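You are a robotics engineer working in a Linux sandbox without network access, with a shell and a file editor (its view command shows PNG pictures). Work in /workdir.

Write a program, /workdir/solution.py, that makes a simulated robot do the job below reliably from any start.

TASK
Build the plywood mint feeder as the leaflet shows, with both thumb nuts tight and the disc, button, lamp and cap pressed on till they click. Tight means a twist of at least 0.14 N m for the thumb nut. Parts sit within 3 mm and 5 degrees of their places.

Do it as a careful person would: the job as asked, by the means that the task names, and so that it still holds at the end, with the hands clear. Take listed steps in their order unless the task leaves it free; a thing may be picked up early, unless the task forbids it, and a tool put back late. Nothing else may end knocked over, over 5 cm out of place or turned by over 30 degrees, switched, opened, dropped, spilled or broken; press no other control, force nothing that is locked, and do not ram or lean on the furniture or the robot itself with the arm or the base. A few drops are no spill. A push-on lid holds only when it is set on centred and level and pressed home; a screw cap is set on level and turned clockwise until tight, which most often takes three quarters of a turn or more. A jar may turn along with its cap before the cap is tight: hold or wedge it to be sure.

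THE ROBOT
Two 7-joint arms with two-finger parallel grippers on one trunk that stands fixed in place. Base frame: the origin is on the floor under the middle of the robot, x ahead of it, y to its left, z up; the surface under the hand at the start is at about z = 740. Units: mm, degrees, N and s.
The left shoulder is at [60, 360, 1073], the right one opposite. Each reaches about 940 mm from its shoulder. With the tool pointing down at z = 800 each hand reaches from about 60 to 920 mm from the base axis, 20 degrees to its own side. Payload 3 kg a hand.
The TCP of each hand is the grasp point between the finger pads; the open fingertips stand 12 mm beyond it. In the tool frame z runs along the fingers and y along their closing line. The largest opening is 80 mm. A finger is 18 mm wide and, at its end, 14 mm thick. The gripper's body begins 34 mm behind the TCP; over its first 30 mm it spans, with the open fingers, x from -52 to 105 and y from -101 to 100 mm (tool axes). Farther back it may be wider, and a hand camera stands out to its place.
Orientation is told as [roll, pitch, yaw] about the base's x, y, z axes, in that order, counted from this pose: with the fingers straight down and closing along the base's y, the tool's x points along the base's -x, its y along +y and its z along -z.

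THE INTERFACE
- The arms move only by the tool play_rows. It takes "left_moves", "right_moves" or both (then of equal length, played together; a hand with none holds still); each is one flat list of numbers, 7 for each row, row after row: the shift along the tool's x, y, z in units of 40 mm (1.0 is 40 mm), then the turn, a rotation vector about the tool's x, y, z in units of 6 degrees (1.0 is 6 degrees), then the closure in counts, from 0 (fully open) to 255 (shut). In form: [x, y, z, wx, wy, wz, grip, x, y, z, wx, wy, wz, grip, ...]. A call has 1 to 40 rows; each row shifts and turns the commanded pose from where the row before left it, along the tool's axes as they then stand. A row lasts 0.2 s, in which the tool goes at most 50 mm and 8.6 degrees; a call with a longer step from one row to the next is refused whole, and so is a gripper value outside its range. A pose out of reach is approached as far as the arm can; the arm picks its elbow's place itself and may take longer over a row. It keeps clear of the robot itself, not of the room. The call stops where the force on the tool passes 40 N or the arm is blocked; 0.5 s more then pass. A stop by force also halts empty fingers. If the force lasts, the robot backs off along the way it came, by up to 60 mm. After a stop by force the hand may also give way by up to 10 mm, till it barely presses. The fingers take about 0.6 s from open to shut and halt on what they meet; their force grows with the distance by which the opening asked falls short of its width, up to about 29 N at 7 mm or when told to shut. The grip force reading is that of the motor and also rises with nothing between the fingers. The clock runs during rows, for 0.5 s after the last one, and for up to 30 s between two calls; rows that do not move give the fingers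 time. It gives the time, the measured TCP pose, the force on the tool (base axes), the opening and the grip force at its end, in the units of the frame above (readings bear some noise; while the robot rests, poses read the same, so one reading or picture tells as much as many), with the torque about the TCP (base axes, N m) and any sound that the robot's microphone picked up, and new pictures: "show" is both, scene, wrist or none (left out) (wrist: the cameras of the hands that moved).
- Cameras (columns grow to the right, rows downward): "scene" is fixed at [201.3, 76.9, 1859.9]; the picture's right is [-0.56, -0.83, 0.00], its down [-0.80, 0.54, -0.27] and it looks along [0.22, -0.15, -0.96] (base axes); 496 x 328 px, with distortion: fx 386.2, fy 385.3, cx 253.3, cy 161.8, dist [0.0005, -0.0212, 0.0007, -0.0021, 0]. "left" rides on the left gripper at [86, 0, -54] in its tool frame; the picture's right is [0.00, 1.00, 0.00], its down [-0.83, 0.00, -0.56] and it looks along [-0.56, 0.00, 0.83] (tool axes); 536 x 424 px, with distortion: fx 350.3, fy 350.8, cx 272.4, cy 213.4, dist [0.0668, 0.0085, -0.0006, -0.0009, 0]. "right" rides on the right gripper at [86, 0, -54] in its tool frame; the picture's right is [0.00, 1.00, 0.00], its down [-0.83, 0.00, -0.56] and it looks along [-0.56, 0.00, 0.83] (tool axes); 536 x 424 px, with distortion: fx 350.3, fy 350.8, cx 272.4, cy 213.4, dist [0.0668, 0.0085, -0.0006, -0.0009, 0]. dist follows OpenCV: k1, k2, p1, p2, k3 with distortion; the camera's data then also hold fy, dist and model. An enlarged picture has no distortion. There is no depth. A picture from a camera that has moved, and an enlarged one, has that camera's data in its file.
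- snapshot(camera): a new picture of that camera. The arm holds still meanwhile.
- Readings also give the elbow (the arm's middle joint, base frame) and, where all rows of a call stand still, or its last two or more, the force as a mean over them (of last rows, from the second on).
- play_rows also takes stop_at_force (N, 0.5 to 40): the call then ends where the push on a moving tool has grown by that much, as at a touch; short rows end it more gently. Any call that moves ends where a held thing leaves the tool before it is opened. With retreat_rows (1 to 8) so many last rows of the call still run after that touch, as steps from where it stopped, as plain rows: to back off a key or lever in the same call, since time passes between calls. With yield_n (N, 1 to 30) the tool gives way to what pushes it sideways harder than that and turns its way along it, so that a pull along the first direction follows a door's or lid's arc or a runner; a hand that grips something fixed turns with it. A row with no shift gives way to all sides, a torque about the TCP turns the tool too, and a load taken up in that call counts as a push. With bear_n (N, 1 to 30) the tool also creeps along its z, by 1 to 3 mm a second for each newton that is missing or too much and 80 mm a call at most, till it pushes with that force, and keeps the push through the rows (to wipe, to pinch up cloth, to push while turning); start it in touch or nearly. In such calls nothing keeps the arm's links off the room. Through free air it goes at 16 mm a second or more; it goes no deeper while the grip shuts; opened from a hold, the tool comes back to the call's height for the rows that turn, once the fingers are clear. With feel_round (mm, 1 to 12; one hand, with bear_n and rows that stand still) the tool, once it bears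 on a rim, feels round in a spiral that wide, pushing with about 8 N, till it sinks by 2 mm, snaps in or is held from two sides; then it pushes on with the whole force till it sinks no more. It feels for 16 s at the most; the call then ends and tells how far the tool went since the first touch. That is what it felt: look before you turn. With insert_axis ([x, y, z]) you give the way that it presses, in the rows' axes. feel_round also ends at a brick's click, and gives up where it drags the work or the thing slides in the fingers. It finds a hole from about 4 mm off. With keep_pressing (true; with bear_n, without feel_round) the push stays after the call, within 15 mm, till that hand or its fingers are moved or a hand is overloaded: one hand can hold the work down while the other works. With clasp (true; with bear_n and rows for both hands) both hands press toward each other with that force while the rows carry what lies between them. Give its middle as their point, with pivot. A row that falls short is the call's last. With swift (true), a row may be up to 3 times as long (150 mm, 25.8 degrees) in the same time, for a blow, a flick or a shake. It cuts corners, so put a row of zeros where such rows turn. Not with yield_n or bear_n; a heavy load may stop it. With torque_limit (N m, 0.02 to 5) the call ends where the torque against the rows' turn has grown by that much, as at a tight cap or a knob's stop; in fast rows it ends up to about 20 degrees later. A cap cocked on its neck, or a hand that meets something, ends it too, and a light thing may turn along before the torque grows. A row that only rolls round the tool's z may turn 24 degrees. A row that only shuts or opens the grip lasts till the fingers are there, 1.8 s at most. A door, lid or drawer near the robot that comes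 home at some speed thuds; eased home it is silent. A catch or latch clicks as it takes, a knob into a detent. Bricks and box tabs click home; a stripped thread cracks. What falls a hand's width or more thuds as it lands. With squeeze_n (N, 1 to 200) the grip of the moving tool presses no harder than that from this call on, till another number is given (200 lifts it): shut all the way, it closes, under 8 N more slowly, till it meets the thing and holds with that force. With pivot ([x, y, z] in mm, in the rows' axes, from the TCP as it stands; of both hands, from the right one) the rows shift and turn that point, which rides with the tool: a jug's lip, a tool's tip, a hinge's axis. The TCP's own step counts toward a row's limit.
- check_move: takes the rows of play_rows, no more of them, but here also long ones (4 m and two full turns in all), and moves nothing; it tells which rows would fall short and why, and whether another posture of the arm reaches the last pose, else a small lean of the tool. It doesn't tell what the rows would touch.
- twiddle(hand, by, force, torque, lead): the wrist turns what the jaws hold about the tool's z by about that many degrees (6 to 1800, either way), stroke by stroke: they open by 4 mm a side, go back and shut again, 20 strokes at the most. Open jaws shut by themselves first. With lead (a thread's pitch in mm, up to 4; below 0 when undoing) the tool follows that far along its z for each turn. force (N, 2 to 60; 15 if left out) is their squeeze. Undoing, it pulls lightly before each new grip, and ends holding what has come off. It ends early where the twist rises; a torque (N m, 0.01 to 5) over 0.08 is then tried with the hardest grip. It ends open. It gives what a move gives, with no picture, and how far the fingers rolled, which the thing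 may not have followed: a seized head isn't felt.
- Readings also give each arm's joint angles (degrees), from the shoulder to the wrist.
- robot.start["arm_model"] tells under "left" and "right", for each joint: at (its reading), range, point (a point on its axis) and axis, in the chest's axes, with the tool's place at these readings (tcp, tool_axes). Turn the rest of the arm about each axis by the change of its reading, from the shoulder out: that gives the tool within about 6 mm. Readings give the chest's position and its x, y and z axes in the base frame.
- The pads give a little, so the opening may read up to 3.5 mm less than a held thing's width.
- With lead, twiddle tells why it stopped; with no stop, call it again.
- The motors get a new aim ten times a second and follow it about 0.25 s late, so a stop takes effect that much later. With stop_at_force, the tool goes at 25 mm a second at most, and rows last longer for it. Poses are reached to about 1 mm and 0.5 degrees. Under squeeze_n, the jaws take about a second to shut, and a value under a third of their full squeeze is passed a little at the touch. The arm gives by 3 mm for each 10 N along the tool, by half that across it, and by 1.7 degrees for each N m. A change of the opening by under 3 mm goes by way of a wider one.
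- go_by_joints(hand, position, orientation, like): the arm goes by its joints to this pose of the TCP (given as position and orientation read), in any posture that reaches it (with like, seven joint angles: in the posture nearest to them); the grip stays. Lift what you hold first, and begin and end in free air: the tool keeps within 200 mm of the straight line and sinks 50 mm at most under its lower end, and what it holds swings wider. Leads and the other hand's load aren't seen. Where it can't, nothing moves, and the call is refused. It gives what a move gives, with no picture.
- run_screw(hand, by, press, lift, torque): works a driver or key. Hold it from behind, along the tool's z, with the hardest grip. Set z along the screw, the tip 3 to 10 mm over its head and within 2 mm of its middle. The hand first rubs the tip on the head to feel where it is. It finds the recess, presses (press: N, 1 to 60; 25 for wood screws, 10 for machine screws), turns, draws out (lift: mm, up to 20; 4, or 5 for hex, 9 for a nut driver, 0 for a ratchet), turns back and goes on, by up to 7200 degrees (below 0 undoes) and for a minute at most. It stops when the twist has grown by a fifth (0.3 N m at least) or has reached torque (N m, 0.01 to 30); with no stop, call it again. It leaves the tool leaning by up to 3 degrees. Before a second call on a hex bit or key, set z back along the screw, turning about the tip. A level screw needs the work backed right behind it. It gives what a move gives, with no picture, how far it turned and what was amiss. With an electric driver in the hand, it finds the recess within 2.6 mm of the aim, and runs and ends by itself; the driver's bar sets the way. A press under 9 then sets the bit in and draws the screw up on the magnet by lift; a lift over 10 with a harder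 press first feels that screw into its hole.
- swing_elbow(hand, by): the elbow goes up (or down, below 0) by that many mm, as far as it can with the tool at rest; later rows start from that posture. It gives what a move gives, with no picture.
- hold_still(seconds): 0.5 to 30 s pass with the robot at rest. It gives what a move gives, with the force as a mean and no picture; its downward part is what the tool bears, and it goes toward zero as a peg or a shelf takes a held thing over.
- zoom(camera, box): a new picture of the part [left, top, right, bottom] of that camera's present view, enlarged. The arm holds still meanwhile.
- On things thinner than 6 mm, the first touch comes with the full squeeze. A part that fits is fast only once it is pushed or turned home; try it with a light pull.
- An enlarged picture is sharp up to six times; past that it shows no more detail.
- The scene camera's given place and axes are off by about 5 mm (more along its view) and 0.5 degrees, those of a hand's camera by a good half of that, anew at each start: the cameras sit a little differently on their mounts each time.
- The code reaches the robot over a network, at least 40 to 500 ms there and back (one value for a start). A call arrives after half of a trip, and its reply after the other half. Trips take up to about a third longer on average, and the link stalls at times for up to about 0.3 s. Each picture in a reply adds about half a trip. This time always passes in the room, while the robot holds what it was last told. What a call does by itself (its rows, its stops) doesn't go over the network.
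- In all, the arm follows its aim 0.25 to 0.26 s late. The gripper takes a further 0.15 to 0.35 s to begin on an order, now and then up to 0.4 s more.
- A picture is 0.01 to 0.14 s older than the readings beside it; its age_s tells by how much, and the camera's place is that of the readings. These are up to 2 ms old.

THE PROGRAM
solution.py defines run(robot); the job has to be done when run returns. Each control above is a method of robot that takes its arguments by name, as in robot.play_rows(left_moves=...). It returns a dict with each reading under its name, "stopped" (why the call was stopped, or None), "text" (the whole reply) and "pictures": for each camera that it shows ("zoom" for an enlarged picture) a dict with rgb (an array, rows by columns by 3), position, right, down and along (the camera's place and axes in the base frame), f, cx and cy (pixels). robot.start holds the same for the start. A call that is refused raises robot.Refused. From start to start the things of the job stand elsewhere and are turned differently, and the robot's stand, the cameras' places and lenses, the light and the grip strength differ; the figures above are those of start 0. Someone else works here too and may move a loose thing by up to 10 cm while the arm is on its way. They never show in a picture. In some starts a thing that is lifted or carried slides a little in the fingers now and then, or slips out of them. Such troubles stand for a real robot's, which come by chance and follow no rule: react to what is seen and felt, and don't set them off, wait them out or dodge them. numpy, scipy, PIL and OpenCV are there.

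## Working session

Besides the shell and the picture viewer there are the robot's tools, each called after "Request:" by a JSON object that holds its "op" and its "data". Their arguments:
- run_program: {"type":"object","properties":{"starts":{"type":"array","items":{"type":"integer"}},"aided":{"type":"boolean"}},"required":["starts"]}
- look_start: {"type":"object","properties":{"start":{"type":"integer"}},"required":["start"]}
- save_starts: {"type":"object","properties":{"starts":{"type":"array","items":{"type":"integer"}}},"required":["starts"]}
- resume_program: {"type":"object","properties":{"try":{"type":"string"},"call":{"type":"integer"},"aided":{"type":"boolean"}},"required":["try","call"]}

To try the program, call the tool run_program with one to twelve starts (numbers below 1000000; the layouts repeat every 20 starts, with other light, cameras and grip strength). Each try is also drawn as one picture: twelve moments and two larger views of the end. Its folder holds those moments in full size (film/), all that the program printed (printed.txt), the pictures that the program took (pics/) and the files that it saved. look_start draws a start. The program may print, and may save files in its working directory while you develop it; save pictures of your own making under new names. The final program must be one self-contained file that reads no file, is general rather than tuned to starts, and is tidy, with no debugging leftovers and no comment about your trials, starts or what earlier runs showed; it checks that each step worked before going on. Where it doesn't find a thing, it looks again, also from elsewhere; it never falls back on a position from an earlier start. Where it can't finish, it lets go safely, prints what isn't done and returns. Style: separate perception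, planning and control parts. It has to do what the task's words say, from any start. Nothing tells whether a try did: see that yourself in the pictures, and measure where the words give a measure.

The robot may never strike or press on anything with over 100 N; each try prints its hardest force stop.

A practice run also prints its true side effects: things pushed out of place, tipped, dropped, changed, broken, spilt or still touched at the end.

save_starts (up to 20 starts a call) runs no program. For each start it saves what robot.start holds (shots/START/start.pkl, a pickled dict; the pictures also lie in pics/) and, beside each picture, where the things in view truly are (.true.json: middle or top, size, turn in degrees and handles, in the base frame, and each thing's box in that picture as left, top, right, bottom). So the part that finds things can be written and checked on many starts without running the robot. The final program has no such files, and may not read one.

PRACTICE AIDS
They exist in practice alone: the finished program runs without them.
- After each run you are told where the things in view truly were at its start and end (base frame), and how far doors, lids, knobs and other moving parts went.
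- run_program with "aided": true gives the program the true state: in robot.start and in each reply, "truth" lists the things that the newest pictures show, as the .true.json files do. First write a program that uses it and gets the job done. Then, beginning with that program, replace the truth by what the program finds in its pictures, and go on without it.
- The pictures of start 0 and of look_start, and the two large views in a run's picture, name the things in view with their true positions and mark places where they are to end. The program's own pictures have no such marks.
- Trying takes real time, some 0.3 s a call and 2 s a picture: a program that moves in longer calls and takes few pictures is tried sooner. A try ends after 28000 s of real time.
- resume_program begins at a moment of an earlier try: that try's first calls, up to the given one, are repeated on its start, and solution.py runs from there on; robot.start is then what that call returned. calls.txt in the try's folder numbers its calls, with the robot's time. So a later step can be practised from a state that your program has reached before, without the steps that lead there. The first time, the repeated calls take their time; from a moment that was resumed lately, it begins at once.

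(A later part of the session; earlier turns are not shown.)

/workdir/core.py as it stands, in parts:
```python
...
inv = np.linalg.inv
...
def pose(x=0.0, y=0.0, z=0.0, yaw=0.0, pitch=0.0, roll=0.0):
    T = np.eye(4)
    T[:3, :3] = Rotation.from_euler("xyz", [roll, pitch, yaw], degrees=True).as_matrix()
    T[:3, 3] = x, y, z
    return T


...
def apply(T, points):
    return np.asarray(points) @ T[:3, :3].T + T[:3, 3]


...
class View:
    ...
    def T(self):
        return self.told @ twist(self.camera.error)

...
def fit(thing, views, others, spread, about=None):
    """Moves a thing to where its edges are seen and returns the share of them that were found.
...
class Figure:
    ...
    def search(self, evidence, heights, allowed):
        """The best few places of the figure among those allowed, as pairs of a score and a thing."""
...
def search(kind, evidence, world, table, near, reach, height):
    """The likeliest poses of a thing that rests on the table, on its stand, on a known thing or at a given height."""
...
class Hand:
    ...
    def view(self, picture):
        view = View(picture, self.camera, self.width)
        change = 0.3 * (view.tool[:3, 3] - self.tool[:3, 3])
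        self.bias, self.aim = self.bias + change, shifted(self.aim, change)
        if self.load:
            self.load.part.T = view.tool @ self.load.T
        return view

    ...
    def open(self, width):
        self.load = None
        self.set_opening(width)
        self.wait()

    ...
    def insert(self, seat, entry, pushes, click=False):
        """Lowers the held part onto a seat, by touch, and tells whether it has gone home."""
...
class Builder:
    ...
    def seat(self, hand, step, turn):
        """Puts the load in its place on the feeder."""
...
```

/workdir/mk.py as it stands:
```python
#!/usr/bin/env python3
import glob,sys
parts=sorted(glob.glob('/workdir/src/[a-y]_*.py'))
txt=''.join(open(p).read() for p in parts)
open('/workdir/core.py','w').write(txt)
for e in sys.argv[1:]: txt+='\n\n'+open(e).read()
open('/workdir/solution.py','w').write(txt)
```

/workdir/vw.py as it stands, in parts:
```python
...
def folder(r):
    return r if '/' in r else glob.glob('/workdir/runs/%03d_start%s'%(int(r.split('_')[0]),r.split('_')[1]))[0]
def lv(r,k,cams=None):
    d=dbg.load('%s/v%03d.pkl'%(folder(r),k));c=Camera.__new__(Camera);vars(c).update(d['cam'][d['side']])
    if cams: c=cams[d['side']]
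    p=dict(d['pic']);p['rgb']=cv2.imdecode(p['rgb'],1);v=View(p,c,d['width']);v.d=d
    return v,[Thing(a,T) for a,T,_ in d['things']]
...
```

```bash
cd /workdir; cat ins.py; cat dev.py; cat sh.py; ls runs | tail -50 | tr '\n' ' '; du -sh runs; df -h . | tail -1
```

```text
import sys,re,glob,numpy as np
# one line per insertion: lateral error and gap after each call
def vec(s): return np.array([float(x) for x in s.split()])
for r in sys.argv[1:]:
    print('==',r);L=open(glob.glob('/workdir/runs/%03d_start%s/log.txt'%(int(r.split('_')[0]),r.split('_')[1]))[0]).read().split('\n');kind=None;on=False;q=''
    for l in L:
        l=l.strip();m=re.match(r'= sight_held\((\w+)\(.*-> ([\d.]+) .* t([\d.]+)\)',l)
        if m: kind=m[1];q='q%s t%s'%(m[2][1:],m[3])
        m=re.match(r'tool goal \[(.*)\]',l)
        if m: g=vec(m[1]);s='';on=True
        m=re.match(r'#(\d+) \d+s +([LR])\d+ \[(.*?)\]',l)
        if m and on:
            if not s: s='#'+m[1]+m[2]
            d=vec(m[3])-g;f=re.search(r"force': (\d+)",l)
            s+=' %s%.1f/%.1f%s%s'%('F:' if 'feel_round' in l else '',np.hypot(*d[:2]),d[2],'T'+f[1] if 'TOUCH' in l else '','*' if 'snap' in l else '')
        if on and re.match(r'[<!] insert',l): print('%-7s'%kind,q,s,'' if 'True' in l else 'FAILED');on=False
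# ---- development wrapper ----
import sys,os,time,pickle,traceback
np.set_printoptions(precision=2,suppress=True,linewidth=250)
_NAMES={'feeder base':'base','side wall':'wall','cross brace':'brace','servo plate':'plate','controller board':'board','block battery':'battery','catch dish':'dish','hopper bridge':'bridge','feeder deck':'deck','servo':'servo','spacer':'spacer','hopper tube':'tube','start button':'button','pilot lamp':'lamp','thumb nut':'nut','pocket disc':'disc','hopper cap':'cap','leaflet':'leaflet'}
class _D: n=0;depth=0;f=None;B=None;truth=[];t0=time.time();k=0;clock=0;cpu=0
def _log(*a):
    print('  '*_D.depth+' '.join(str(x) for x in a),file=_D.f,flush=True)
def _p(T): return '(%.1f %.1f %.1f y%.1f t%.1f)'%(*T[:3,3],yaw_of(T),tilt_of(T))
def _s(x):
    if isinstance(x,Thing): return x.kind+_p(x.T)
    if isinstance(x,Step): return 'step:'+x.kind
    if isinstance(x,Transfer): return 'way[%s %s w%.0f gap%.0f room%.1f c%.1f lean%.0f %s]'%(x.part.kind,x.side,x.grip.width,x.gap,x.room,x.cost,180-tilt_of(x.taken),_p(x.goal) if x.goal is not None else '')
    if isinstance(x,Hand): return x.side
    if isinstance(x,View): return 'view%d'%getattr(x,'k',-1)
    if isinstance(x,np.ndarray): return _p(x) if x.shape==(4,4) else str(x) if x.size<7 else 'arr'
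    if isinstance(x,(list,tuple)): return '[%d]'%len(x) if len(x)>2 or (x and not isinstance(x[0],(Transfer,View))) else '['+','.join(map(_s,x))+']'
    if isinstance(x,(float,np.floating)): return '%.2f'%x
    if isinstance(x,(int,str,bool,np.bool_)) or x is None: return str(x)
    return type(x).__name__
def _true(t):
    c=[(norm(np.array(o['centre'])-t.middle),o) for o in _D.truth if _NAMES.get(o['name'])==t.kind and 'centre' in o]
    if not c: return ''
    d,o=min(c,key=lambda a:a[0]);return 'belief-truth %s yaw %.1f'%(t.middle-o['centre'],wrap(yaw_of(t.T)-o.get('yaw',0),180))
class _Spy:
    def __init__(s,r): s.r=r;s.start=r.start;s.Refused=r.Refused
    def __getattr__(s,k):
        f=getattr(s.r,k)
        def g(**a):
            _D.n+=1;r=f(**a)
            if r.get('truth'): _D.truth=r['truth']
            _D.clock=r.get('clock',_D.clock)
            x=[l for l in r.get('text','').split('\n') if l and not l.startswith(('clock','left_','right_','chest','stops so far','left joints','right joints','stopped in row'))]
            if k in('zoom','snapshot') or 'every row is in reach' in r.get('text',''): return r
            o={q:v for q,v in a.items() if not q.endswith('_moves')};t=''
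            for side in SIGN:
                if side+'_position' in r and (side+'_moves' in a or a.get('hand')==side):
                    t+=' %s%d %s F%s M%s w%.1f j7 %.0f'%(side[0].upper(),len(a.get(side+'_moves',[]))//7,np.array(r[side+'_position']),np.array(r[side+'_contact_force']),np.array(r[side+'_moment']),r[side+'_width'],r[side+'_joint angles'][6])
            st=r.get('stopped') or ''
            _log('#%d %.0fs %s'%(_D.n,_D.clock,k.replace('play_rows','')),t,o or '','TOUCH' if 'asked' in st else ('STOP '+st[:160]) if st else '',r.get('heard',''),' | '.join(l for l in x if 'truth' not in l and not l.startswith('stopped'))[:260])
            return r
        return g
def _trace(c,name,after=None):
    f=getattr(c,name) if c else globals()[name]
    def g(*a,**k):
        t=time.process_time();n=_D.n
        head='%s(%s)'%(name,', '.join([_s(x) for x in a[1 if c else 0:]]+[_s(x) for x in k.values()]))
        if after is None: _log('>',head)
        _D.depth+=1
        try: r=f(*a,**k)
        except Exception as e: _D.depth-=1;_log('!',name,type(e).__name__,e);raise
        _D.depth-=1
        if after: _log('=',head,'->',_s(r),after(a,r),'cpu%.1f'%(time.process_time()-t))
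        elif r is not None and not isinstance(r,Hand): _log('<',name,_s(r))
        return r
    setattr(c,name,g) if c else globals().__setitem__(name,g)
for _n in 'get_bearings survey find_feeder seek look_round hand_over take set_down relocate seat let_go make_way carry_out withdraw closer'.split(): _trace(Builder,_n)
for _n in 'grasp insert screw release take_over'.split(): _trace(Hand,_n)
for _n in 'sight sight_held sight_fitted locate'.split(): _trace(Scene,_n,lambda a,r:_p(a[1].T)+' '+_true(a[1]))
for _n in 'glimpse oddities mark_bumps'.split(): _trace(Scene,_n,lambda a,r:str(np.round(r)) if r else '')
for _n in 'sight_feeder seek_feeder'.split(): _trace(Scene,_n,lambda a,r:_s(a[0].reference)+' '+_true(a[0].reference))
for _n in 'take_stock sketch'.split(): _trace(Scene,_n,lambda a,r:''.join('\n      %s %s'%(_s(t),_true(t)) for t in a[0].things)+'\n missing %s'%a[0].missing())
_trace(None,'find',lambda a,r:'%s match %.2f'%(_s(r.thing),r.match))
_trace(None,'calibrate',lambda a,r:str([h.camera.error for h in _D.B.hands.values()]))
_trace(None,'find_fallen',lambda a,r:'%s match %.2f edges %.2f'%(_s(r.thing),r.match,r.edges))
for _n in 'relocations blockers relays'.split(): _trace(None,_n,lambda a,r:'')
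_follow=Hand.follow
def _f(h,rows,stopped):
    A=h.aim
    for r in rows: A=A@twist(r[:6]*ROW)
    _D.inn.append((h.side,len(rows),bool(stopped),A,h.tool,h.doubt));_follow(h,rows,stopped)
_D.inn=[];Hand.follow=_f
_ins=Hand.insert
def _in(h,seat,*a):
    _log('tool goal',(seat@inv(h.load.T))[:3,3]-h.bias);return _ins(h,seat,*a)
Hand.insert=_in
_view=Hand.view
def _v(h,picture):
    v=_view(h,picture);_D.k+=1;v.k=_D.k;sc=_D.B.scene
    pic=dict(picture);pic['rgb']=cv2.imencode('.png',np.asarray(picture['rgb']))[1]
    pickle.dump(dict(pic=pic,side=h.side,width=h.width,cam={s:dict(vars(o.camera),lens=None) for s,o in _D.B.hands.items()},things=[(t.kind,t.T,t in sc.seats) for t in sc.things] if sc else [],table=_D.B.table,truth=_D.truth,call=_D.n),open('v%03d.pkl'%_D.k,'wb'))
    return v
Hand.view=_v
_init=Builder.__init__
def _i(b,r): _init(b,r);_D.B=b
Builder.__init__=_i
_run=run
def run(robot):
    _D.f=open('log.txt','w');cv2.setNumThreads(1)
    try: _run(_Spy(robot))
    except Exception: traceback.print_exc(file=_D.f);_D.f.flush();print(traceback.format_exc()[-700:])
    pickle.dump(_D.inn,open('inn.pkl','wb'))
    print('calls',_D.n,'clock %.0f real %.0f cpu %.0f'%(_D.clock,time.time()-_D.t0,time.process_time()))
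import re,sys
from vw import folder
r,start,n=sys.argv[1:4];nth=int(sys.argv[4]) if len(sys.argv)>4 else 0;back=int(sys.argv[5]) if len(sys.argv)>5 else 0
L=open(folder(r)+'/log.txt').read().split('\n')
i=[k for k,l in enumerate(L) if start in l][nth]
for l in L[i-back:i+int(n)]:
    if re.match(r' *(! (take|seat|set_down|relocate|carry_out|hand_over|make_way) |> let_go|> release|< closer|= relays|tool goal)',l): continue
    l=re.sub(r'\[\d+\], \[\d+\], Table| M\[[^]]*\]| cpu[\d.]+| j7 -?\d+|\'|stop_at_','',l.strip());l=re.sub(r'= (sight\w*|locate)\((\w+)\([^)]*\)',r'\1 \2',l);print(re.sub(' +',' ',l)[:180])
012_start0 013_start0 014_start0 015_start0 016_start0 017_start0 018_start40 018_start43 019_start0 020_start40 020_start43 020_start47 020_start50 021_start41 021_start44 021_start45 021_start46 021_start48 021_start49 021_start52 021_start54 022_start60 022_start63 022_start70 022_start73 023_start46 024_start42 024_start46 024_start49 024_start54 024_start55 024_start56 024_start57 024_start59 025_start48 025_start49 025_start51 025_start57 025_start80 025_start83 025_start87 025_start90 026_start81 026_start85 026_start86 026_start88 026_start89 026_start91 026_start94 026_start97 1.9G	runs
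/dev/vda        252G  3.4G   78G   5% /
```

```bash
cd /workdir; python3 sh.py 26_85 'do not close on the spacer' 60 0 12 | cut -c1-260
```

```text
#293 591s L6 [461.1 85.8 917.6] F[ 0. 0.8 -0.4] w29.2
= sight_feeder(view83, 0.50) -> True deck(462.2 75.6 831.8 y-90.0 t0.0) belief-truth [ 1.22 -0.45 -0.64] yaw 0.0
sight_fitted disc, view83) -> True (462.5 84.5 838.5 y-90.3 t0.0) 
> carry_out(step:spacer)
#295 597s L19 [ 339.7 639.2 1053. ] F[0.5 0.2 0.1] w79.9
> take(way[spacer right w13 gap25 room8.0 c3.7 lean15 (405.2 49.5 837.8 y150.0 t0.0)])
#297 603s R23 [ 686.9 -210.7 821.7] F[ 0.1 -0.5 0.1] w25.3
sight spacer, view84, 110) -> True (685.5 -210.0 740.0 y177.2 t0.0) belief-truth [-0.47 -0.04 0.5 ] yaw 40.2
> grasp(spacer(685.5 -210.0 740.0 y177.2 t0.0), Grip)
#299 606s R3 [ 684.7 -210.2 783.2] F[0.4 0.1 0.7] w25.3 {force: 4}
#300 609s R13 [ 684.7 -211.1 760.8] F[ 0.6 0.3 -0.5] w25.3 {force: 5}
#301 610s R1 [ 684.6 -211.1 760.8] F[-0.6 0.4 -0.5] w0.0
! grasp Setback the fingers do not close on the spacer as they should
#302 612s R1 [ 684.6 -211.1 760.8] F[0.1 0.5 0.5] w24.8
#303 614s R6 [ 684.8 -211.3 820. ] F[-0.4 -0.3 -0.8] w24.8
> take(way[spacer right w13 gap25 room8.0 c3.7 lean15 (405.2 49.5 837.8 y-60.0 t0.0)])
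#305 618s R11 [ 684.3 -210.9 854. ] F[-0.4 0.9 -0.1] w24.8
#306 620s R3 [ 683.8 -210.9 820.8] F[0.6 0.1 1.3] w24.8 {force: 7}
= find(spacer, , [ 685.53 -210.04 752.5 ], 110) -> Finding spacer(621.9 -163.4 746.4 y71.4 t90.0) match 0.72
sight spacer, view85, 110) -> True (621.9 -163.4 746.4 y71.4 t90.0) belief-truth [ 0.69 -1.4 0.43] yaw -0.6
#308 621s R1 [ 683.8 -211. 821. ] F[ 0.1 0. -0.6] w24.8
#309 623s R6 [ 684.5 -211. 880.6] F[ 0.3 -0.3 -0.2] w24.8
> make_way([2], step:spacer)
= relocations(Scene, spacer(621.9 -163.4 746.4 y71.4 t90.0), step:spacer, [29]) -> [] 
= relocations(Scene, spacer(621.9 -163.4 746.4 y71.4 t90.0), step:spacer, [26]) -> [] 
= blockers(Scene, spacer(621.9 -163.4 746.4 y71.4 t90.0), step:spacer) -> [] 
= relocations(Scene, spacer(621.9 -163.4 746.4 y71.4 t90.0), step:spacer, [29]) -> [] 
= blockers(Scene, spacer(583.5 -210.6 740.0 y-0.3 t0.0), step:spacer) -> [] 
= relocations(Scene, spacer(583.5 -210.6 740.0 y-0.3 t0.0), step:spacer, [29]) -> [271] 
> relocate(way[spacer right w13 gap25 room5.9 c2.1 lean0 (660.0 -280.0 740.0 y120.0 t0.0)])
> take(way[spacer right w13 gap25 room5.9 c2.1 lean0 (660.0 -280.0 740.0 y120.0 t0.0)])
#311 630s R24 [ 588.6 -210.5 819.6] F[0.3 0. 0. ] w24.8
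sight spacer, view86, 110) -> True (583.6 -210.1 740.0 y-0.4 t0.0) belief-truth [ 0.58 -0.09 0.5 ] yaw -61.4
> grasp(spacer(583.6 -210.1 740.0 y-0.4 t0.0), Grip)
#313 633s R3 [ 589. -209.9 781.6] F[0.3 0. 0.9] w24.8 {force: 4}
#314 636s R12 [ 589.2 -210.3 761.8] F[-0.2 0.2 0.1] w24.8 {force: 5}
#315 637s R2 [ 589.3 -210.5 760.2] F[ 0.1 0. -0.5] w24.8 {force: 5}
#316 638s R1 [ 589.3 -210.4 760.2] F[-0.8 0.2 -0.3] w12.0
#317 640s R3 [ 589.2 -210.3 789.9] F[ 0. -0.5 0.9] w12.0 {force: 12}
> set_down(right, (660.0 -280.0 740.0 y120.0 t0.0))
#318 648s R35 [ 656. -273.9 815.6] F[0.3 0.3 0.7] w12.0
sight_held spacer, view87, False) -> 0.98 (659.2 -279.6 795.3 y119.8 t0.7) belief-truth [ 0.37 0.42 -0.24] yaw -61.2
> insert((660.0 -280.0 740.0 y120.0 t0.0), 12, [1])
#320 651s R3 [ 656.6 -274.4 774.6] F[0. 0. 0.1] w12.0 {force: 4}
#321 654s R10 [ 656.4 -274.3 759.8] F[0.1 0.2 0.7] w12.0 {force: 4} TOUCH
< insert True
#322 655s R1 [ 656.5 -275.3 759.9] F[-1.1 1. -0.5] w19.9
#323 657s R6 [ 656.5 -274.4 820.1] F[ 0.6 0.3 -0.5] w19.9
> take(way[spacer right w13 gap25 room8.0 c1.8 lean0 (405.2 49.5 837.8 y0.0 t0.0)])
#325 660s R10 [ 659.8 -280.9 820.3] F[ 0.7 -0.1 -0.8] w24.8
```

```bash
cd /workdir; cat vw.py | head -50; python3 vw.py 26_85:84,85,86; tail -30 runs/026_start85/log.txt | cut -c1-200; ls runs/026_start85 runs/026_start85/film | head -30 | tr '\n' ' '
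```

```text
# load a saved view: lv(run folder, k)
import os;os.environ['OMP_NUM_THREADS']=os.environ['OPENBLAS_NUM_THREADS']='1'
import core,dbg,sys,glob
from core import *
def folder(r):
    return r if '/' in r else glob.glob('/workdir/runs/%03d_start%s'%(int(r.split('_')[0]),r.split('_')[1]))[0]
def lv(r,k,cams=None):
    d=dbg.load('%s/v%03d.pkl'%(folder(r),k));c=Camera.__new__(Camera);vars(c).update(d['cam'][d['side']])
    if cams: c=cams[d['side']]
    p=dict(d['pic']);p['rgb']=cv2.imdecode(p['rgb'],1);v=View(p,c,d['width']);v.d=d
    return v,[Thing(a,T) for a,T,_ in d['things']]
def table(r):
    v,_=lv(r,22);cams={}
    for s in SIGN: cams[s]=Camera.__new__(Camera);vars(cams[s]).update(v.d['cam'][s])
    return Table([lv(r,k,cams)[0] for k in range(1,13)],v.d['table'])
if __name__=='__main__':
    ims=[]
    for a in sys.argv[1:]:
        r,ks,*kind=a.split(':')
        for k in ks.split(','):
            v,W=lv(r,int(k));sel=[t for t in W if not kind or t.kind in kind[0].split(',')]
            if kind and '+' in kind[0]:
                t=min([t for t in W if t.kind==kind[0].split(',')[0]],key=lambda t:norm(t.middle-v.tool[:3,3]));print(k,fit(t,[v],[o for o in W if o is not t],(2,.5,2,1,3,2),v.tool),untwist(inv(v.tool)@t.T@DOWN))
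            im=dbg.overlay(core,v,sel,W,k=1);cv2.putText(im,'%s v%s'%(r,k),(4,16),0,.55,(0,255,255),1);ims.append(im)
    dbg.sheet(ims,3 if len(ims)!=4 else 2,'/workdir/v/a.png')
        #345 708s   R19 [ 632.9 -166.6  916. ] F[-0.9 -0.5 -0.1] M[-0.01 -0.01 -0.01] w79.6 j7 -37    
        #347 713s   R18 [ 651.5 -173.1  887.6] F[-0.1  0.1  0.2] M[-0.02 -0.03 -0.02] w79.6 j7 -133    
        = sight_feeder(view93, 0.70) -> False deck(461.5 76.3 831.3 y-90.1 t0.0) belief-truth [ 0.53  0.29 -1.07] yaw -0.1 cpu0.0
            = find(spacer, [3], [28], Table, [ 633.55 -166.27  746.43], 60) -> Finding spacer(645.6 -169.6 746.4 y-107.7 t90.0) match 0.88 cpu0.4
          = find_fallen(spacer, [3], [28], Table, [ 633.55 -166.27  746.43], 60, []) -> Finding spacer(645.6 -169.6 746.4 y-107.7 t90.0) match 0.88 edges 0.88 cpu1.3
        = locate(spacer(621.9 -163.4 746.4 y71.4 t90.0), [3], [ 633.55 -166.27  746.43], 0.00) -> True (645.6 -169.6 746.4 y-107.7 t90.0) belief-truth [0.73 0.26 0.43] yaw 0.3 cpu1.6
      < look_round True
  > make_way([1], step:spacer)
      = relays(spacer(645.6 -169.6 746.4 y-107.7 t90.0), [12], [28], 740.00) -> []  cpu0.0
      = relays(spacer(645.6 -169.6 746.4 y-107.7 t90.0), [12], [28], 740.00) -> []  cpu0.0
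      = relays(spacer(645.6 -169.6 746.4 y-107.7 t90.0), [12], [28], 740.00) -> []  cpu0.0
      = relays(spacer(645.6 -169.6 746.4 y-107.7 t90.0), [12], [28], 740.00) -> []  cpu0.0
    = relocations(Scene, spacer(645.6 -169.6 746.4 y-107.7 t90.0), step:spacer, [29]) -> []  cpu1.0
        = relays(spacer(645.6 -169.6 746.4 y-107.7 t90.0), [12], [26], 740.00) -> []  cpu0.0
        = relays(spacer(645.6 -169.6 746.4 y-107.7 t90.0), [12], [26], 740.00) -> []  cpu0.0
        = relays(spacer(645.6 -169.6 746.4 y-107.7 t90.0), [12], [26], 740.00) -> []  cpu0.0
        = relays(spacer(645.6 -169.6 746.4 y-107.7 t90.0), [12], [26], 740.00) -> []  cpu0.0
      = relocations(Scene, spacer(645.6 -169.6 746.4 y-107.7 t90.0), step:spacer, [27]) -> []  cpu1.0
    = blockers(Scene, spacer(645.6 -169.6 746.4 y-107.7 t90.0), step:spacer) -> []  cpu1.0
      = relays(spacer(645.6 -169.6 746.4 y-107.7 t90.0), [12], [28], 740.00) -> []  cpu0.0
      = relays(spacer(645.6 -169.6 746.4 y-107.7 t90.0), [12], [28], 740.00) -> []  cpu0.0
      = relays(spacer(645.6 -169.6 746.4 y-107.7 t90.0), [12], [28], 740.00) -> []  cpu0.0
      = relays(spacer(645.6 -169.6 746.4 y-107.7 t90.0), [12], [28], 740.00) -> []  cpu0.0
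    = relocations(Scene, spacer(645.6 -169.6 746.4 y-107.7 t90.0), step:spacer, [29]) -> []  cpu1.0
  ! make_way Failure no grip brings the spacer to its place
! carry_out Failure no grip brings the spacer to its place
> withdraw()
  > let_go(left)
  > let_go(right)
  #349 723s   R25 [ 340.4 -640.4 1050. ] F[-0.1 -0.1  0.5] M[ 0.02 -0.01  0.02] w79.6 j7 -33    
runs/026_start85: calls.txt film film.png inn.pkl log.txt pics printed.txt solution.py v001.pkl v002.pkl v003.pkl v004.pkl v005.pkl v006.pkl v007.pkl v008.pkl v009.pkl v010.pkl v011.pkl v012.pkl v013.pkl v014.pkl v015.pkl v016.pkl v017.pkl v018.pkl v019.pkl v020.pkl v021.pkl 
```

```bash
cd /workdir; python3 ins.py $(ls runs | grep -E '^02[0-6]' | sed -E 's/^0([0-9]+)_start/\1_/') 2>/dev/null | grep -E '^(brace|==)' | cut -c1-200
```

```text
== 20_40
brace   q.97 t0.7 #144L 0.8/32.7 0.4/2.3T4 0.3/1.1T8 
brace   q.95 t0.3 #160R 1.1/33.6 1.2/-0.2T4 
== 20_43
brace   q.90 t0.4 #139L 1.2/31.3 1.4/0.2T4 
brace   q.98 t0.9 #153L 1.2/32.5 0.7/0.4T4 
== 20_47
brace   q.98 t0.6 #146R 0.4/32.4 0.6/1.5T4 0.5/1.5T8 0.6/1.4T12 
brace   q.97 t0.6 #162R 0.4/32.8 0.5/1.3T4 0.3/1.2T8 
== 20_50
brace   q.90 t0.9 #139L 0.5/32.2 0.3/0.2T4 
brace   q.99 t0.8 #153L 0.7/32.8 0.7/1.0T4 
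== 21_41
brace   q.96 t0.3 #127L 0.5/32.8 0.7/32.8 1.1/32.8 0.6/0.8T4 
brace   q.92 t0.3 #146L 0.9/33.2 0.3/32.3 0.4/0.4T4 
== 21_44
brace   q.94 t0.6 #173R 1.8/33.0 0.8/33.8 0.4/31.6 1.9/15.4T4 0.2/0.0T8 
brace   q.90 t0.2 #193R 0.8/31.8 0.8/31.9 0.2/33.6 1.3/15.3T4 0.5/14.5T8 F:3.7/0.7 
== 21_45
brace   q.97 t0.8 #131L 1.4/32.3 1.1/32.1 0.5/33.3 0.6/0.2T4 
brace   q.96 t0.3 #149L 0.6/32.7 0.3/32.7 1.1/-0.2T4 
== 21_46
== 21_48
brace   q.93 t0.2 #168L 0.6/33.5 1.2/31.4 0.8/33.2 1.1/-0.7T4 
== 21_49
brace   q.85 t0.3 #281L 0.1/33.2 0.6/0.6T4 
brace   q.85 t0.7 #298L 1.5/33.3 1.6/32.4 0.8/32.2 1.1/0.1T4 
== 21_52
brace   q.79 t0.5 #128R 1.3/32.3 0.7/32.3 0.5/33.3 0.0/-0.8T4 
brace   q.98 t0.6 #146R 0.9/31.7 0.6/32.4 0.6/32.3 0.5/0.6T4 
== 21_54
brace   q.85 t0.6 #175L 0.7/31.8 0.8/33.0 1.0/31.8 0.2/0.2T4 
brace   q.95 t0.7 #193L 1.1/31.1 0.9/32.6 0.6/32.5 0.5/0.5T4 
== 22_60
brace   q.93 t0.5 #192L 0.6/32.9 0.4/33.1 0.8/0.7T4 
brace   q.93 t0.4 #209R 0.7/32.8 0.6/32.6 0.2/32.4 0.4/0.9T4 
== 22_63
brace   q.95 t0.6 #177L 2.0/31.8 0.7/33.3 0.3/32.1 0.2/0.3T4 
== 22_70
brace   q.86 t0.7 #210L 1.0/30.8 1.2/33.5 1.2/31.9 0.9/-1.0T4 
brace   q.97 t0.2 #228L 1.0/32.2 0.3/32.5 0.3/0.7T4 
== 22_73
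brace   q.91 t0.3 #214L 0.4/32.4 0.3/-0.2T4 
brace   q.94 t0.7 #257R 1.3/32.9 1.0/32.1 0.4/32.9 0.3/15.1T4 0.2/1.7T8 0.6/1.4T12 
== 23_46
```

```bash
cd /workdir; python3 ins.py $(ls runs | grep -E '^02[4-6]' | sed -E 's/^0([0-9]+)_start/\1_/') 2>&1 | grep -E '^(brace|==|Trace|.*Error)' | cut -c1-200
```

```text
== 24_42
brace   q.88 t0.3 #136L 1.7/34.1 0.4/32.0 1.1/0.9T4 
brace   q.89 t0.3 #155L 0.2/32.2 0.8/6.2T4 0.6/0.1 
== 24_46
brace   q.93 t1.5 #144L 0.2/34.0 0.8/3.1T4 0.6/2.1T8 0.7/2.1T12 
brace   q.93 t0.3 #163R 1.4/32.5 0.4/32.4 1.2/4.6T4 0.7/4.4T8 0.7/4.2T12 
== 24_49
== 24_54
brace   q.91 t0.6 #139L 0.3/32.5 0.8/0.4T4 
brace   q.98 t0.9 #154L 1.2/32.4 0.6/32.3 0.5/32.5 0.5/1.0T4 
== 24_55
brace   q.93 t0.5 #138L 0.7/32.8 1.2/31.8 0.5/32.9 0.9/0.5T4 
brace   q.00 t0.8 #156L 0.5/31.9 0.5/32.9 0.4/32.8 0.3/0.8T4 
== 24_56
brace   q.97 t1.8 #151R 0.5/31.5 0.5/32.4 0.6/32.4 1.2/0.9T4 
brace   q.97 t0.5 #169L 0.3/32.6 0.4/0.4T4 
== 24_57
== 24_59
brace   q.96 t0.6 #126L 0.6/32.3 0.6/33.0 0.2/32.1 0.6/0.3T4 
brace   q.87 t0.4 #143L 0.9/33.0 0.6/32.0 0.7/33.2 0.5/0.5T4 
== 25_48
brace   q.98 t2.0 #171L 0.4/31.6 1.1/3.2T4 1.5/1.8T8 1.0/1.5T12 
brace   q.88 t0.3 #190R 0.3/32.9 0.0/0.3T4 
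== 25_49
brace   q.98 t0.5 #154L 0.7/32.1 0.8/32.2 0.4/33.3 0.7/0.2T4 
brace   q.98 t0.5 #171L 0.6/32.6 0.7/32.7 0.3/33.0 0.8/14.6T4 1.3/13.0T8 F:4.1/-0.3 
== 25_51
brace   q.91 t0.1 #152R 0.7/33.2 0.3/32.1 0.9/15.2T4 0.9/0.7T8 
brace   q.90 t0.4 #189R 0.5/33.0 1.1/32.0 0.7/32.2 1.1/0.4T4 
== 25_57
== 25_80
brace   q.94 t0.9 #132L 1.2/32.5 0.6/32.4 0.8/32.4 0.5/-0.0T4 
brace   q.91 t0.6 #151R 0.6/33.8 0.3/31.8 0.7/0.6T4 
== 25_83
brace   q.86 t4.0 #151L 1.3/32.7 0.6/32.6 0.4/32.7 0.6/3.8T4 0.9/3.0T8 0.9/3.0T12 
brace   q.95 t0.8 #170L 0.5/31.5 0.1/0.7T4 
== 25_87
brace   q.90 t0.0 #141R 0.5/31.7 0.6/0.7T4 
brace   q.90 t0.4 #158R 1.4/31.2 0.5/32.8 0.2/0.2T4 
== 25_90
brace   q.95 t0.8 #138L 1.2/31.8 1.0/33.5 0.7/31.8 1.4/0.4T4 
brace   q.90 t0.9 #156L 0.7/33.2 0.5/31.9 0.6/0.4T4 
== 26_81
brace   q.98 t0.2 #127L 1.2/32.4 0.3/32.0 0.6/-0.1T4 
brace   q.00 t0.8 #143L 0.1/32.4 0.9/0.7T4 
== 26_85
brace   q.89 t0.6 #127L 0.1/31.8 0.6/-0.6T4 
brace   q.99 t0.2 #144L 0.7/31.4 1.0/32.6 0.7/32.4 0.8/0.0T4 
== 26_86
brace   q.95 t0.6 #136L 0.2/33.1 0.7/0.9T4 
brace   q.94 t0.5 #152R 1.0/32.0 0.2/32.0 0.8/0.5T4 
== 26_88
brace   q.96 t0.9 #141L 0.3/32.1 0.4/1.8T4 0.7/0.6T8 
brace   q.97 t0.1 #158R 1.0/32.6 0.9/32.8 0.4/33.5 0.6/0.5T4 
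== 26_89
brace   q.97 t1.1 #173L 1.3/32.7 0.6/32.8 0.7/32.8 1.5/16.0T4 1.5/15.7T8 F:2.3/12.1 3.0/12.5T4 3.1/12.2T12 FAILED
brace   q.89 t1.6 #185L 1.2/32.2 0.6/32.4 0.8/32.3 1.2/25.3T4 1.8/17.1T8 F:2.1/10.3 2.2/8.4T4 3.1/-4.2 
brace   q.88 t1.0 #211L 1.2/32.2 0.9/32.1 0.3/33.3 0.7/-0.3T4 
== 26_91
brace   q.95 t0.4 #134R 0.3/30.6 0.4/14.5T4 0.9/11.6T8 F:1.5/9.7 1.4/9.4T4 2.5/9.6T12 FAILED
brace   q.89 t4.3 #144R 2.0/32.5 1.0/32.7 0.5/32.5 0.2/25.2T4 1.2/23.0T8 F:3.9/20.0 3.9/20.3T4 4.1/20.2T12 FAILED
brace   q.89 t0.3 #156R 0.5/34.9T4 0.3/30.8T8 F:5.5/27.1 5.3/27.1T4 5.7/27.1T12 FAILED
brace   q.87 t4.5 #165R 0.6/32.1 0.6/33.0 1.0/33.0 2.4/-2.0T4 
brace   q.86 t0.8 #185R 1.5/32.1 1.2/31.9 0.9/32.7 0.9/16.5T4 1.2/-2.7 
== 26_94
brace   q.95 t0.6 #137L 0.4/31.5 0.1/0.1T4 
brace   q.95 t0.5 #152L 0.1/32.8 0.2/0.1T4 
== 26_97
brace   q.91 t0.3 #125L 0.8/32.0 0.9/33.2 1.0/31.6 0.2/0.2T4 
brace   q.97 t0.3 #142L 0.3/32.7 0.3/0.5T4 
```

View /workdir/v/a.png

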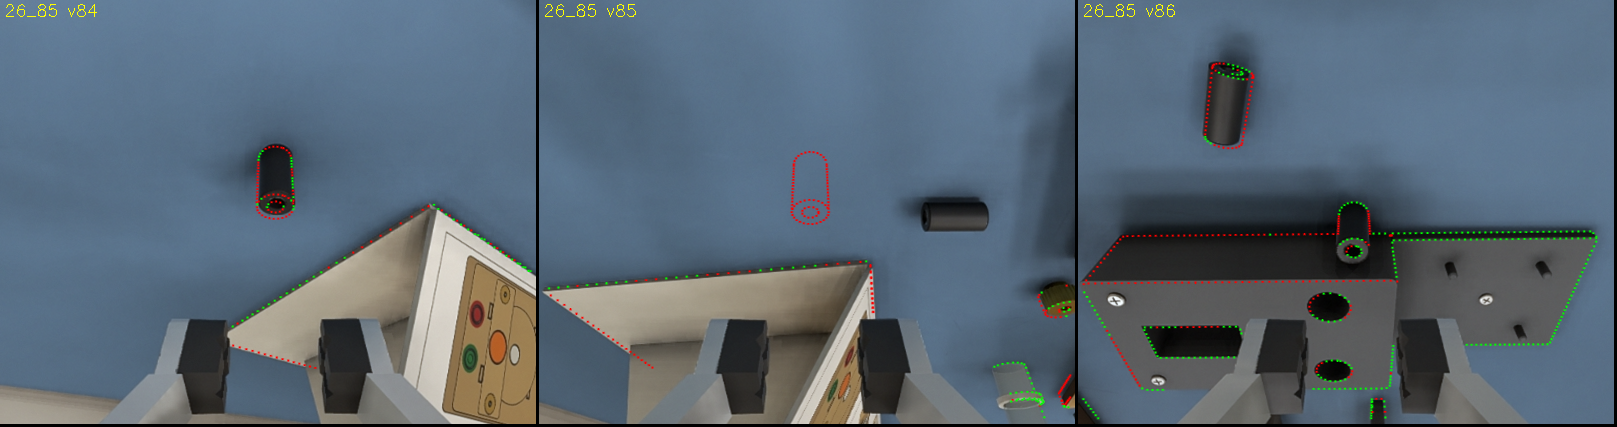

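```bash
cd /workdir; cat src/c_perception.py | sed -n 95,254p; grep -n "^def \|^class " src/a_geometry.py
```

```text
                depth[index], owner[index], level[index] = far, k, normal @ T[2, :3]
                material[index] = np.where(side, MATERIAL[solid.side], MATERIAL[solid.face])
        return depth, material, shaded(material, level), owner


class Edges:
    """The edges that a thing should show in a view, and how the picture responds across each."""

    STEP = 0.5

    def __init__(self, view, thing, others, reach):
        self.view = view
        eye = view.T[:3, 3]
        scale = view.focus[0] / norm(thing.T[:3, 3] - eye)
        points, directions = [], []
        for solid in thing.solids:
            if solid.exact:
                step = max(4 / scale, thing.radius / 60)
                p, d = solid.edges(apply(inv(thing.T @ solid.at), eye), step)
                points.append(apply(solid.at, p))
                directions.append(d @ solid.at[:3, :3].T)
        points, directions = np.vstack(points), np.vstack(directions)
        world = apply(thing.T, points)
        pixels = view.project(world)
        along = view.project(apply(thing.T, points + 0.1 * directions)) - pixels
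        keep = view.inside(pixels, 4) & (norm(along, axis=1) > 0.015 * scale)
        points, world, pixels, across = points[keep], world[keep], pixels[keep], unit(along[keep])[:, ::-1] * [1, -1]
        depth = apply(inv(view.T), world)[:, 2]
        sides = np.vstack([pixels + k * across for k in (-1.3, 1.3, -0.2, 0.2)])
        far, material, colour, _ = (a.reshape(4, len(pixels), *a.shape[1:])
                                    for a in view.render(sides, [thing, *others]))
        weights, contrast = self.telling_colour(colour[0], colour[1])
        keep = ((far[2:].max(0) > depth - 0.7) & (far[2:].min(0) < depth + 0.7 + 2 / scale)
                & (material != MATERIAL["hand"]).all(0) & (contrast > 1.6))
        self.points, self.pixels, self.across = points[keep], pixels[keep], across[keep]
        self.materials = material[:2, keep].T
        self.weight = np.minimum(contrast[keep] / 6, 1)
        self.scale = view.focus[0] / depth[keep]
        self.half = int(min(reach * scale + 3, 120) / self.STEP)
        self.response = self.respond(weights[keep]) if keep.any() else np.zeros((0, 2 * self.half + 1))

    @staticmethod
    def telling_colour(first, second):
        """The mix of channels that tells two colours apart whatever the shade, and how well it does."""
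        spread = 16 * np.eye(3) + sum(0.04 * c[:, :, None] * c[:, None] + 0.001 * (c ** 2)[:, :, None] * np.eye(3)
                                      for c in (first, second))
        weights = np.linalg.solve(spread, (second - first)[..., None])[..., 0]
        contrast = (weights * (second - first)).sum(1)
        return weights / np.maximum(contrast, 1e-6)[:, None], np.sqrt(contrast)

    def respond(self, weights):
        s = np.arange(-self.half - 2, self.half + 3) * self.STEP
        line = self.pixels[:, None] + self.across[:, None] * s[:, None]
        profile = (self.view.colours(line) * weights[:, None]).sum(2)
        return (profile[:, 4:] - profile[:, :-4]) * self.view.inside(line[:, 2:-2], 1)

    def offsets(self, T):
        """How far across each edge the model moves if the thing is at T, in pixels."""
        return ((self.view.project(apply(T, self.points)) - self.pixels) * self.across).sum(1)

    def support(self, offsets, blur):
        """How well the picture shows edges at each row of offsets."""
        peaks = np.float32(np.clip(self.response / 0.3, 0, 1.5) ** 0.7)
        width = blur * np.median(self.scale) / self.STEP
        if width > 0.7:
            peaks = cv2.dilate(peaks, np.ones((1, 2 * int(width / 2) + 1)))
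            peaks = cv2.GaussianBlur(peaks, (2 * int(2 * width) + 1, 1), width / 1.5)
        column = np.clip(np.rint(offsets / self.STEP).astype(int) + self.half, 0, 2 * self.half)
        return peaks[np.arange(len(peaks)), column] @ self.weight

    def nearest(self, offsets, window):
        """The offsets of the edges found within a window round those given, and how clear each is, from 0 to 1."""
        s = (np.arange(2 * self.half + 1) - self.half) * self.STEP
        r = self.response
        peak = np.zeros(r.shape, bool)
        peak[:, 1:-1] = (r[:, 1:-1] >= r[:, :-2]) & (r[:, 1:-1] > r[:, 2:]) & (r[:, 1:-1] > 0.09)
        away = (s - offsets[:, None]) / window[:, None]
        merit = np.where(peak & (abs(away) < 1), r * (1 - 0.6 * away ** 2), 0)
        row, k = np.arange(len(r)), np.clip(merit.argmax(1), 1, len(s) - 2)
        a, b, c = r[row, k - 1], r[row, k], r[row, k + 1]
        between = np.clip(0.5 * (a - c) / np.minimum(a - 2 * b + c, -1e-6), -1, 1)
        return s[k] + self.STEP * between, np.minimum(b / 0.22, 1) * (merit.max(1) > 0)


def fit(thing, views, others, spread, about=None):
    """Moves a thing to where its edges are seen and returns the share of them that were found.

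    The spread tells how far it may be off in the six directions of the frame called about.
    """
    spread = np.maximum(np.array(spread, float), 1e-3)
    about = frame(thing.T[:3, 3], np.eye(3)) if about is None else about
    local = inv(about) @ thing.T
    lever = np.r_[1, 1, 1, np.radians([thing.radius + norm(local[:3, 3])] * 3)]
    chance = np.random.default_rng(0)
    x, quality = np.zeros(6), 0.0
    doubt = min(2.5 * norm(spread * lever), 30.0)

    def placed(v):
        return about @ twist(v) @ local

    for reach in [r for r in (doubt, doubt / 2, doubt / 5) if r > 1.2] + [1.2, 0.6]:
        thing.T = placed(x)
        sets = [e for e in (Edges(view, thing, others, reach) for view in views) if len(e.points) > 4]
        if not sets:
            return 0.0
        slopes = [np.stack([e.offsets(placed(x + 0.01 * d)) * 100 for d in np.eye(6)], 1) for e in sets]
        step = np.zeros(6)
        for share in (1, 0.4, 0.15) if reach > 0.6 else ():
            tries = step + chance.normal(size=(700, 6)) * spread * share * min(1.2, 2 * reach / doubt)
            tries[0] = step
            merit = sum(e.support(tries @ J.T, reach * share / 8) for e, J in zip(sets, slopes))
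            merit = merit / sum(e.weight.sum() for e in sets) - 0.006 * (((x + tries) / spread) ** 2).sum(1)
            step = tries[merit.argmax()]
        for window in (0.6, 0.4, 0.3):
            A, b = np.diag(spread ** -2), -x / spread ** 2
            found = 0.0
            for e, J in zip(sets, slopes):
                limit = np.maximum(window * e.scale, 1.5 + window)
                seen, clear = e.nearest(J @ step, limit)
                noise = np.maximum(0.05 * e.scale, 0.35)
                w = e.weight * clear / (noise ** 2 + (seen - J @ step) ** 2) * min(0.3, 60 / len(J))
                A, b = A + J.T @ (J * w[:, None]), b + J.T @ (seen * w)
                found += e.weight @ (clear * (abs(seen - J @ step) < np.maximum(0.3 * e.scale, 1.0)))
            step = np.linalg.solve(A, b)
        x = x + step
        quality = found / sum(e.weight.sum() for e in sets)
    thing.T = placed(x)
    return quality


def calibrate(sightings, world):
    """Finds the cameras' errors together with the poses of level things that they saw from several sides.

    The first thing keeps its height unless the pictures clearly gainsay it.
    """
    cameras = list({view.camera: 0 for _, view in sightings})
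    things = list({thing: 0 for thing, _ in sightings})
    poses = [thing.T for thing in things]
    x = np.r_[np.ravel([camera.error for camera in cameras]), np.zeros(4 * len(things))]
    prior = np.r_[np.tile([4, 4, 8, 0.4, 0.4, 0.4], len(cameras)), np.tile([20, 20, 10, 20], len(things))]
    free = np.ones((len(things), 4))

    def misfit(v):
        for k, camera in enumerate(cameras):
            camera.error = v[6 * k:6 * k + 6]
        for thing, T, (dx, dy, dz, turn) in zip(things, poses, v[6 * len(cameras):].reshape(-1, 4) * free):
            thing.T = shifted(T, (dx, dy, dz)) @ pose(yaw=turn)
        return np.concatenate([((e.offsets(thing.T) - seen) * e.weight * clear)[clear > 0]
                               for thing, e, seen, clear in matches] + [v / prior])

    for alone in (True, False):
        matches = []
        for thing, view in sightings:
            copy, others = Thing(thing.kind, thing.T), [other for other in world if other is not thing]
            if not alone or fit(copy, [view], others, (3, 3, 4, 0.3, 0.3, 1)) > 0.4:
                e = Edges(view, copy, others, 0.6)
                matches.append((thing, e, *e.nearest(np.zeros(len(e.points)), np.maximum(0.4 * e.scale, 1.5))))
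        x = least_squares(misfit, x, loss="soft_l1", f_scale=0.3, x_scale=prior).x
        misfit(x)
        free[0, 2] = abs(things[0].T[2, 3] - poses[0][2, 3]) > 4
25:def pose(x=0.0, y=0.0, z=0.0, yaw=0.0, pitch=0.0, roll=0.0):
32:def frame(origin, axes):
39:def twist(v):
47:def untwist(T):
51:def apply(T, points):
55:def shifted(T, by):
61:def unit(v):
65:def wrap(angle, period=360.0):
69:def yaw_of(T):
73:def tilt_of(T):
77:def circle(diameter, x=0.0, y=0.0):
84:def box(length, width, x=0.0, y=0.0, corner=0.0):
93:def mirrored(half):
99:class Solid:
```

```bash
cd /workdir; python3 mk.py dev.py; cat > t48.py <<'E'
# wall lean just before each brace insertion
import re,sys
from vw import *
for r in sys.argv[1:]:
    L=open(folder(r)+'/log.txt').read().split('\n');kind=None;k=None
    for i,l in enumerate(L):
        m=re.search(r'= sight_held\((\w+)\(',l)
        if m: kind=m[1]
        m=re.search(r'= sight_feeder\(view(\d+)',l)
        if m: k=int(m[1])
        if '> insert(' in l and kind=='brace':
            v,W=lv(r,k);fitted=[t for t,(a,T,s) in zip(W,v.d['things']) if s]
            base=[t for t in fitted if t.kind=='base'][0]
            fit(base,[v],[o for o in W if o is not base],(1.5,1.5,.3,0,0,1));out=''
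            for w in [t for t in fitted if t.kind=='wall']:
                x=np.sign((inv(base.T)@w.T)[0,3]);seat=base.T@pose(50*x,0,3.5);w.T=seat
                q=fit(w,[v],[o for o in W if o is not w],(.3,.4,.4,.3,2,.3),seat@pose(z=4))
                p=apply(inv(seat)@w.T,[(0,54,73),(0,-54,73)])
                out+=' | x%+d q%.2f dx %+.1f %+.1f dy %+.1f dz %+.1f %+.1f'%(x,q,p[0,0],p[1,0],p[0,1]-54,p[0,2]-73,p[1,2]-73)
            z=[float(m[1]) for ll in L[i:i+12] for m in [re.search(r'#\d+ .*?\[ *[-\d.]+ +[-\d.]+ +([\d.]+) *\].*TOUCH',ll)] if m]
            g=[float(m[1]) for ll in L[i-2:i+3] for m in [re.search(r'tool goal \[ *[-\d.]+ +[-\d.]+ +([\d.]+)',ll)] if m]
            print(r,'v%d'%k,out,'first touch %.1f'%(z[0]-g[0] if z and g else -9))
E
python3 t48.py 21_44 22_73 24_42 24_46 25_49 25_51 25_83 26_89 26_91 26_81 26_85 26_86 26_94 26_97
```

```text
21_44 v60  | x-1 q0.89 dx -0.2 -0.1 dy -0.6 dz -0.0 -0.3 | x+1 q0.82 dx -0.8 -0.4 dy -0.4 dz +0.1 -0.2 first touch 15.4
21_44 v64  | x-1 q0.89 dx -0.3 -0.2 dy +0.4 dz -0.3 -0.1 | x+1 q0.84 dx -0.5 -0.5 dy +0.5 dz -0.1 -0.1 first touch 15.3
22_73 v62  | x+1 q0.87 dx -0.0 +0.1 dy -0.4 dz -0.1 -0.2 | x-1 q0.88 dx +0.2 +0.1 dy -0.3 dz +0.0 -0.3 first touch -0.2
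22_73 v68  | x+1 q0.71 dx -0.2 +0.1 dy +0.5 dz -0.1 +0.1 | x-1 q0.79 dx -0.3 -0.2 dy +0.7 dz -0.5 -0.1 first touch 15.1
24_42 v44  | x+1 q0.96 dx +0.4 +0.6 dy -0.5 dz +0.1 -0.2 | x-1 q0.80 dx +0.2 +0.5 dy +0.1 dz +0.1 -0.1 first touch 0.9
24_42 v48  | x+1 q0.85 dx -0.9 -0.6 dy +0.4 dz -0.2 -0.2 | x-1 q0.74 dx -0.9 -0.6 dy +0.5 dz -0.4 -0.2 first touch 6.2
24_46 v45  | x-1 q0.73 dx +0.3 +0.4 dy -0.5 dz +0.3 -0.2 | x+1 q0.94 dx +0.7 +1.0 dy -0.1 dz +0.4 -0.1 first touch 3.1
24_46 v49  | x-1 q0.88 dx -0.9 -0.5 dy +0.2 dz -0.2 -0.0 | x+1 q0.80 dx -0.6 -0.4 dy +0.6 dz -0.3 -0.0 first touch 4.6
25_49 v45  | x-1 q0.61 dx +0.9 +1.0 dy -0.0 dz +0.2 -0.1 | x+1 q0.89 dx +0.3 +0.9 dy -0.5 dz -0.2 -0.5 first touch 0.2
25_49 v49  | x-1 q0.80 dx +0.3 +0.7 dy +0.3 dz -0.1 -0.4 | x+1 q0.92 dx +0.6 +0.6 dy +0.4 dz -0.6 -0.5 first touch 14.6
25_51 v49  | x-1 q0.92 dx -0.5 -0.6 dy -0.6 dz +0.4 -0.1 | x+1 q0.90 dx -0.7 -0.4 dy +0.0 dz +0.2 -0.0 first touch 15.2
25_51 v58  | x-1 q0.88 dx -0.4 -0.2 dy -0.3 dz +0.1 -0.1 | x+1 q0.83 dx -0.3 -0.3 dy -0.3 dz +0.2 -0.0 first touch 0.4
25_83 v48  | x-1 q0.83 dx +0.6 +0.6 dy -0.3 dz +0.1 -0.2 | x+1 q0.97 dx -0.0 +0.6 dy -0.3 dz -0.1 -0.1 first touch 3.8
25_83 v52  | x-1 q0.86 dx +0.4 +0.5 dy +0.6 dz -0.2 -0.2 | x+1 q0.97 dx +0.6 +0.4 dy +0.6 dz -0.4 +0.1 first touch 0.7
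26_89 v50  | x-1 q0.80 dx +0.2 -0.0 dy -0.4 dz +0.2 -0.1 | x+1 q0.91 dx -0.1 +0.2 dy -0.8 dz -0.2 -0.6 first touch 16.0
26_89 v52  | x-1 q0.67 dx +0.8 +0.9 dy -0.6 dz +0.1 -0.3 | x+1 q0.94 dx +0.8 +1.3 dy -0.7 dz +0.1 -0.6 first touch 25.3
26_89 v57  | x-1 q0.83 dx +0.7 +0.4 dy +0.5 dz -0.3 -0.4 | x+1 q0.94 dx +0.8 +0.7 dy -0.1 dz -0.5 -0.5 first touch -0.3
26_91 v43  | x-1 q0.89 dx -0.3 -0.2 dy -0.3 dz +0.2 +0.0 | x+1 q0.87 dx -0.5 -0.6 dy +0.2 dz +0.2 +0.2 first touch 14.5
26_91 v45  | x-1 q0.41 dx -0.2 -0.0 dy -0.1 dz +0.1 +0.2 | x+1 q0.86 dx -0.5 -0.7 dy +0.2 dz +0.1 +0.1 first touch 25.2
26_91 v47  | x-1 q0.22 dx -6.4 -6.6 dy +0.6 dz -0.5 -0.1 | x+1 q0.88 dx -0.7 -0.6 dy +0.2 dz +0.1 +0.1 first touch 34.9
26_91 v49  | x-1 q0.09 dx +1.2 +1.2 dy -1.3 dz +0.3 -0.6 | x+1 q0.89 dx -0.4 -0.5 dy -0.3 dz +0.2 +0.0 first touch -2.0
26_91 v54  | x-1 q0.14 dx +6.4 +6.4 dy -0.1 dz -0.5 -0.6 | x+1 q0.45 dx -1.3 -1.2 dy -0.0 dz +0.1 -0.0 first touch 16.5
26_81 v44  | x-1 q0.81 dx +0.1 +0.2 dy -0.2 dz +0.1 -0.1 | x+1 q0.94 dx +0.1 +0.2 dy -0.3 dz +0.2 +0.1 first touch -0.1
26_81 v48  | x-1 q0.88 dx -1.0 -0.7 dy +0.0 dz -0.2 -0.1 | x+1 q0.90 dx -0.8 -0.7 dy +0.0 dz +0.0 +0.0 first touch 0.7
26_85 v45  | x-1 q0.79 dx +0.3 +0.2 dy -0.0 dz +0.2 -0.0 | x+1 q0.98 dx +0.6 +0.8 dy -0.4 dz +0.2 -0.2 first touch -0.6
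26_85 v49  | x-1 q0.75 dx +0.2 +0.2 dy +0.2 dz -0.0 +0.1 | x+1 q0.95 dx +0.2 +0.1 dy +0.3 dz -0.3 -0.3 first touch 0.0
26_86 v45  | x-1 q0.73 dx +0.4 +0.4 dy -0.2 dz +0.3 +0.1 | x+1 q0.93 dx +0.4 +0.3 dy +0.2 dz +0.3 +0.1 first touch 0.9
26_86 v49  | x-1 q0.90 dx -0.4 -0.2 dy +0.1 dz -0.0 +0.1 | x+1 q0.77 dx -0.2 -0.4 dy +0.2 dz -0.1 -0.0 first touch 0.5
26_94 v68  | x+1 q0.86 dx -0.2 +0.0 dy +0.4 dz -0.2 +0.1 | x-1 q0.74 dx +0.1 +0.2 dy -0.2 dz +0.2 +0.3 first touch 0.1
26_94 v72  | x+1 q0.79 dx -0.5 -0.3 dy -0.3 dz +0.3 +0.1 | x-1 q0.90 dx -0.5 -0.4 dy -0.1 dz +0.0 +0.1 first touch 0.1
26_97 v43  | x+1 q0.92 dx +0.1 +0.4 dy -0.0 dz +0.1 +0.0 | x-1 q0.75 dx +0.4 +0.4 dy -0.0 dz +0.3 +0.0 first touch 0.2
26_97 v47  | x+1 q0.92 dx +0.4 +0.4 dy +0.4 dz -0.2 +0.0 | x-1 q0.84 dx +0.3 +0.7 dy +0.3 dz +0.0 -0.0 first touch 0.5
```

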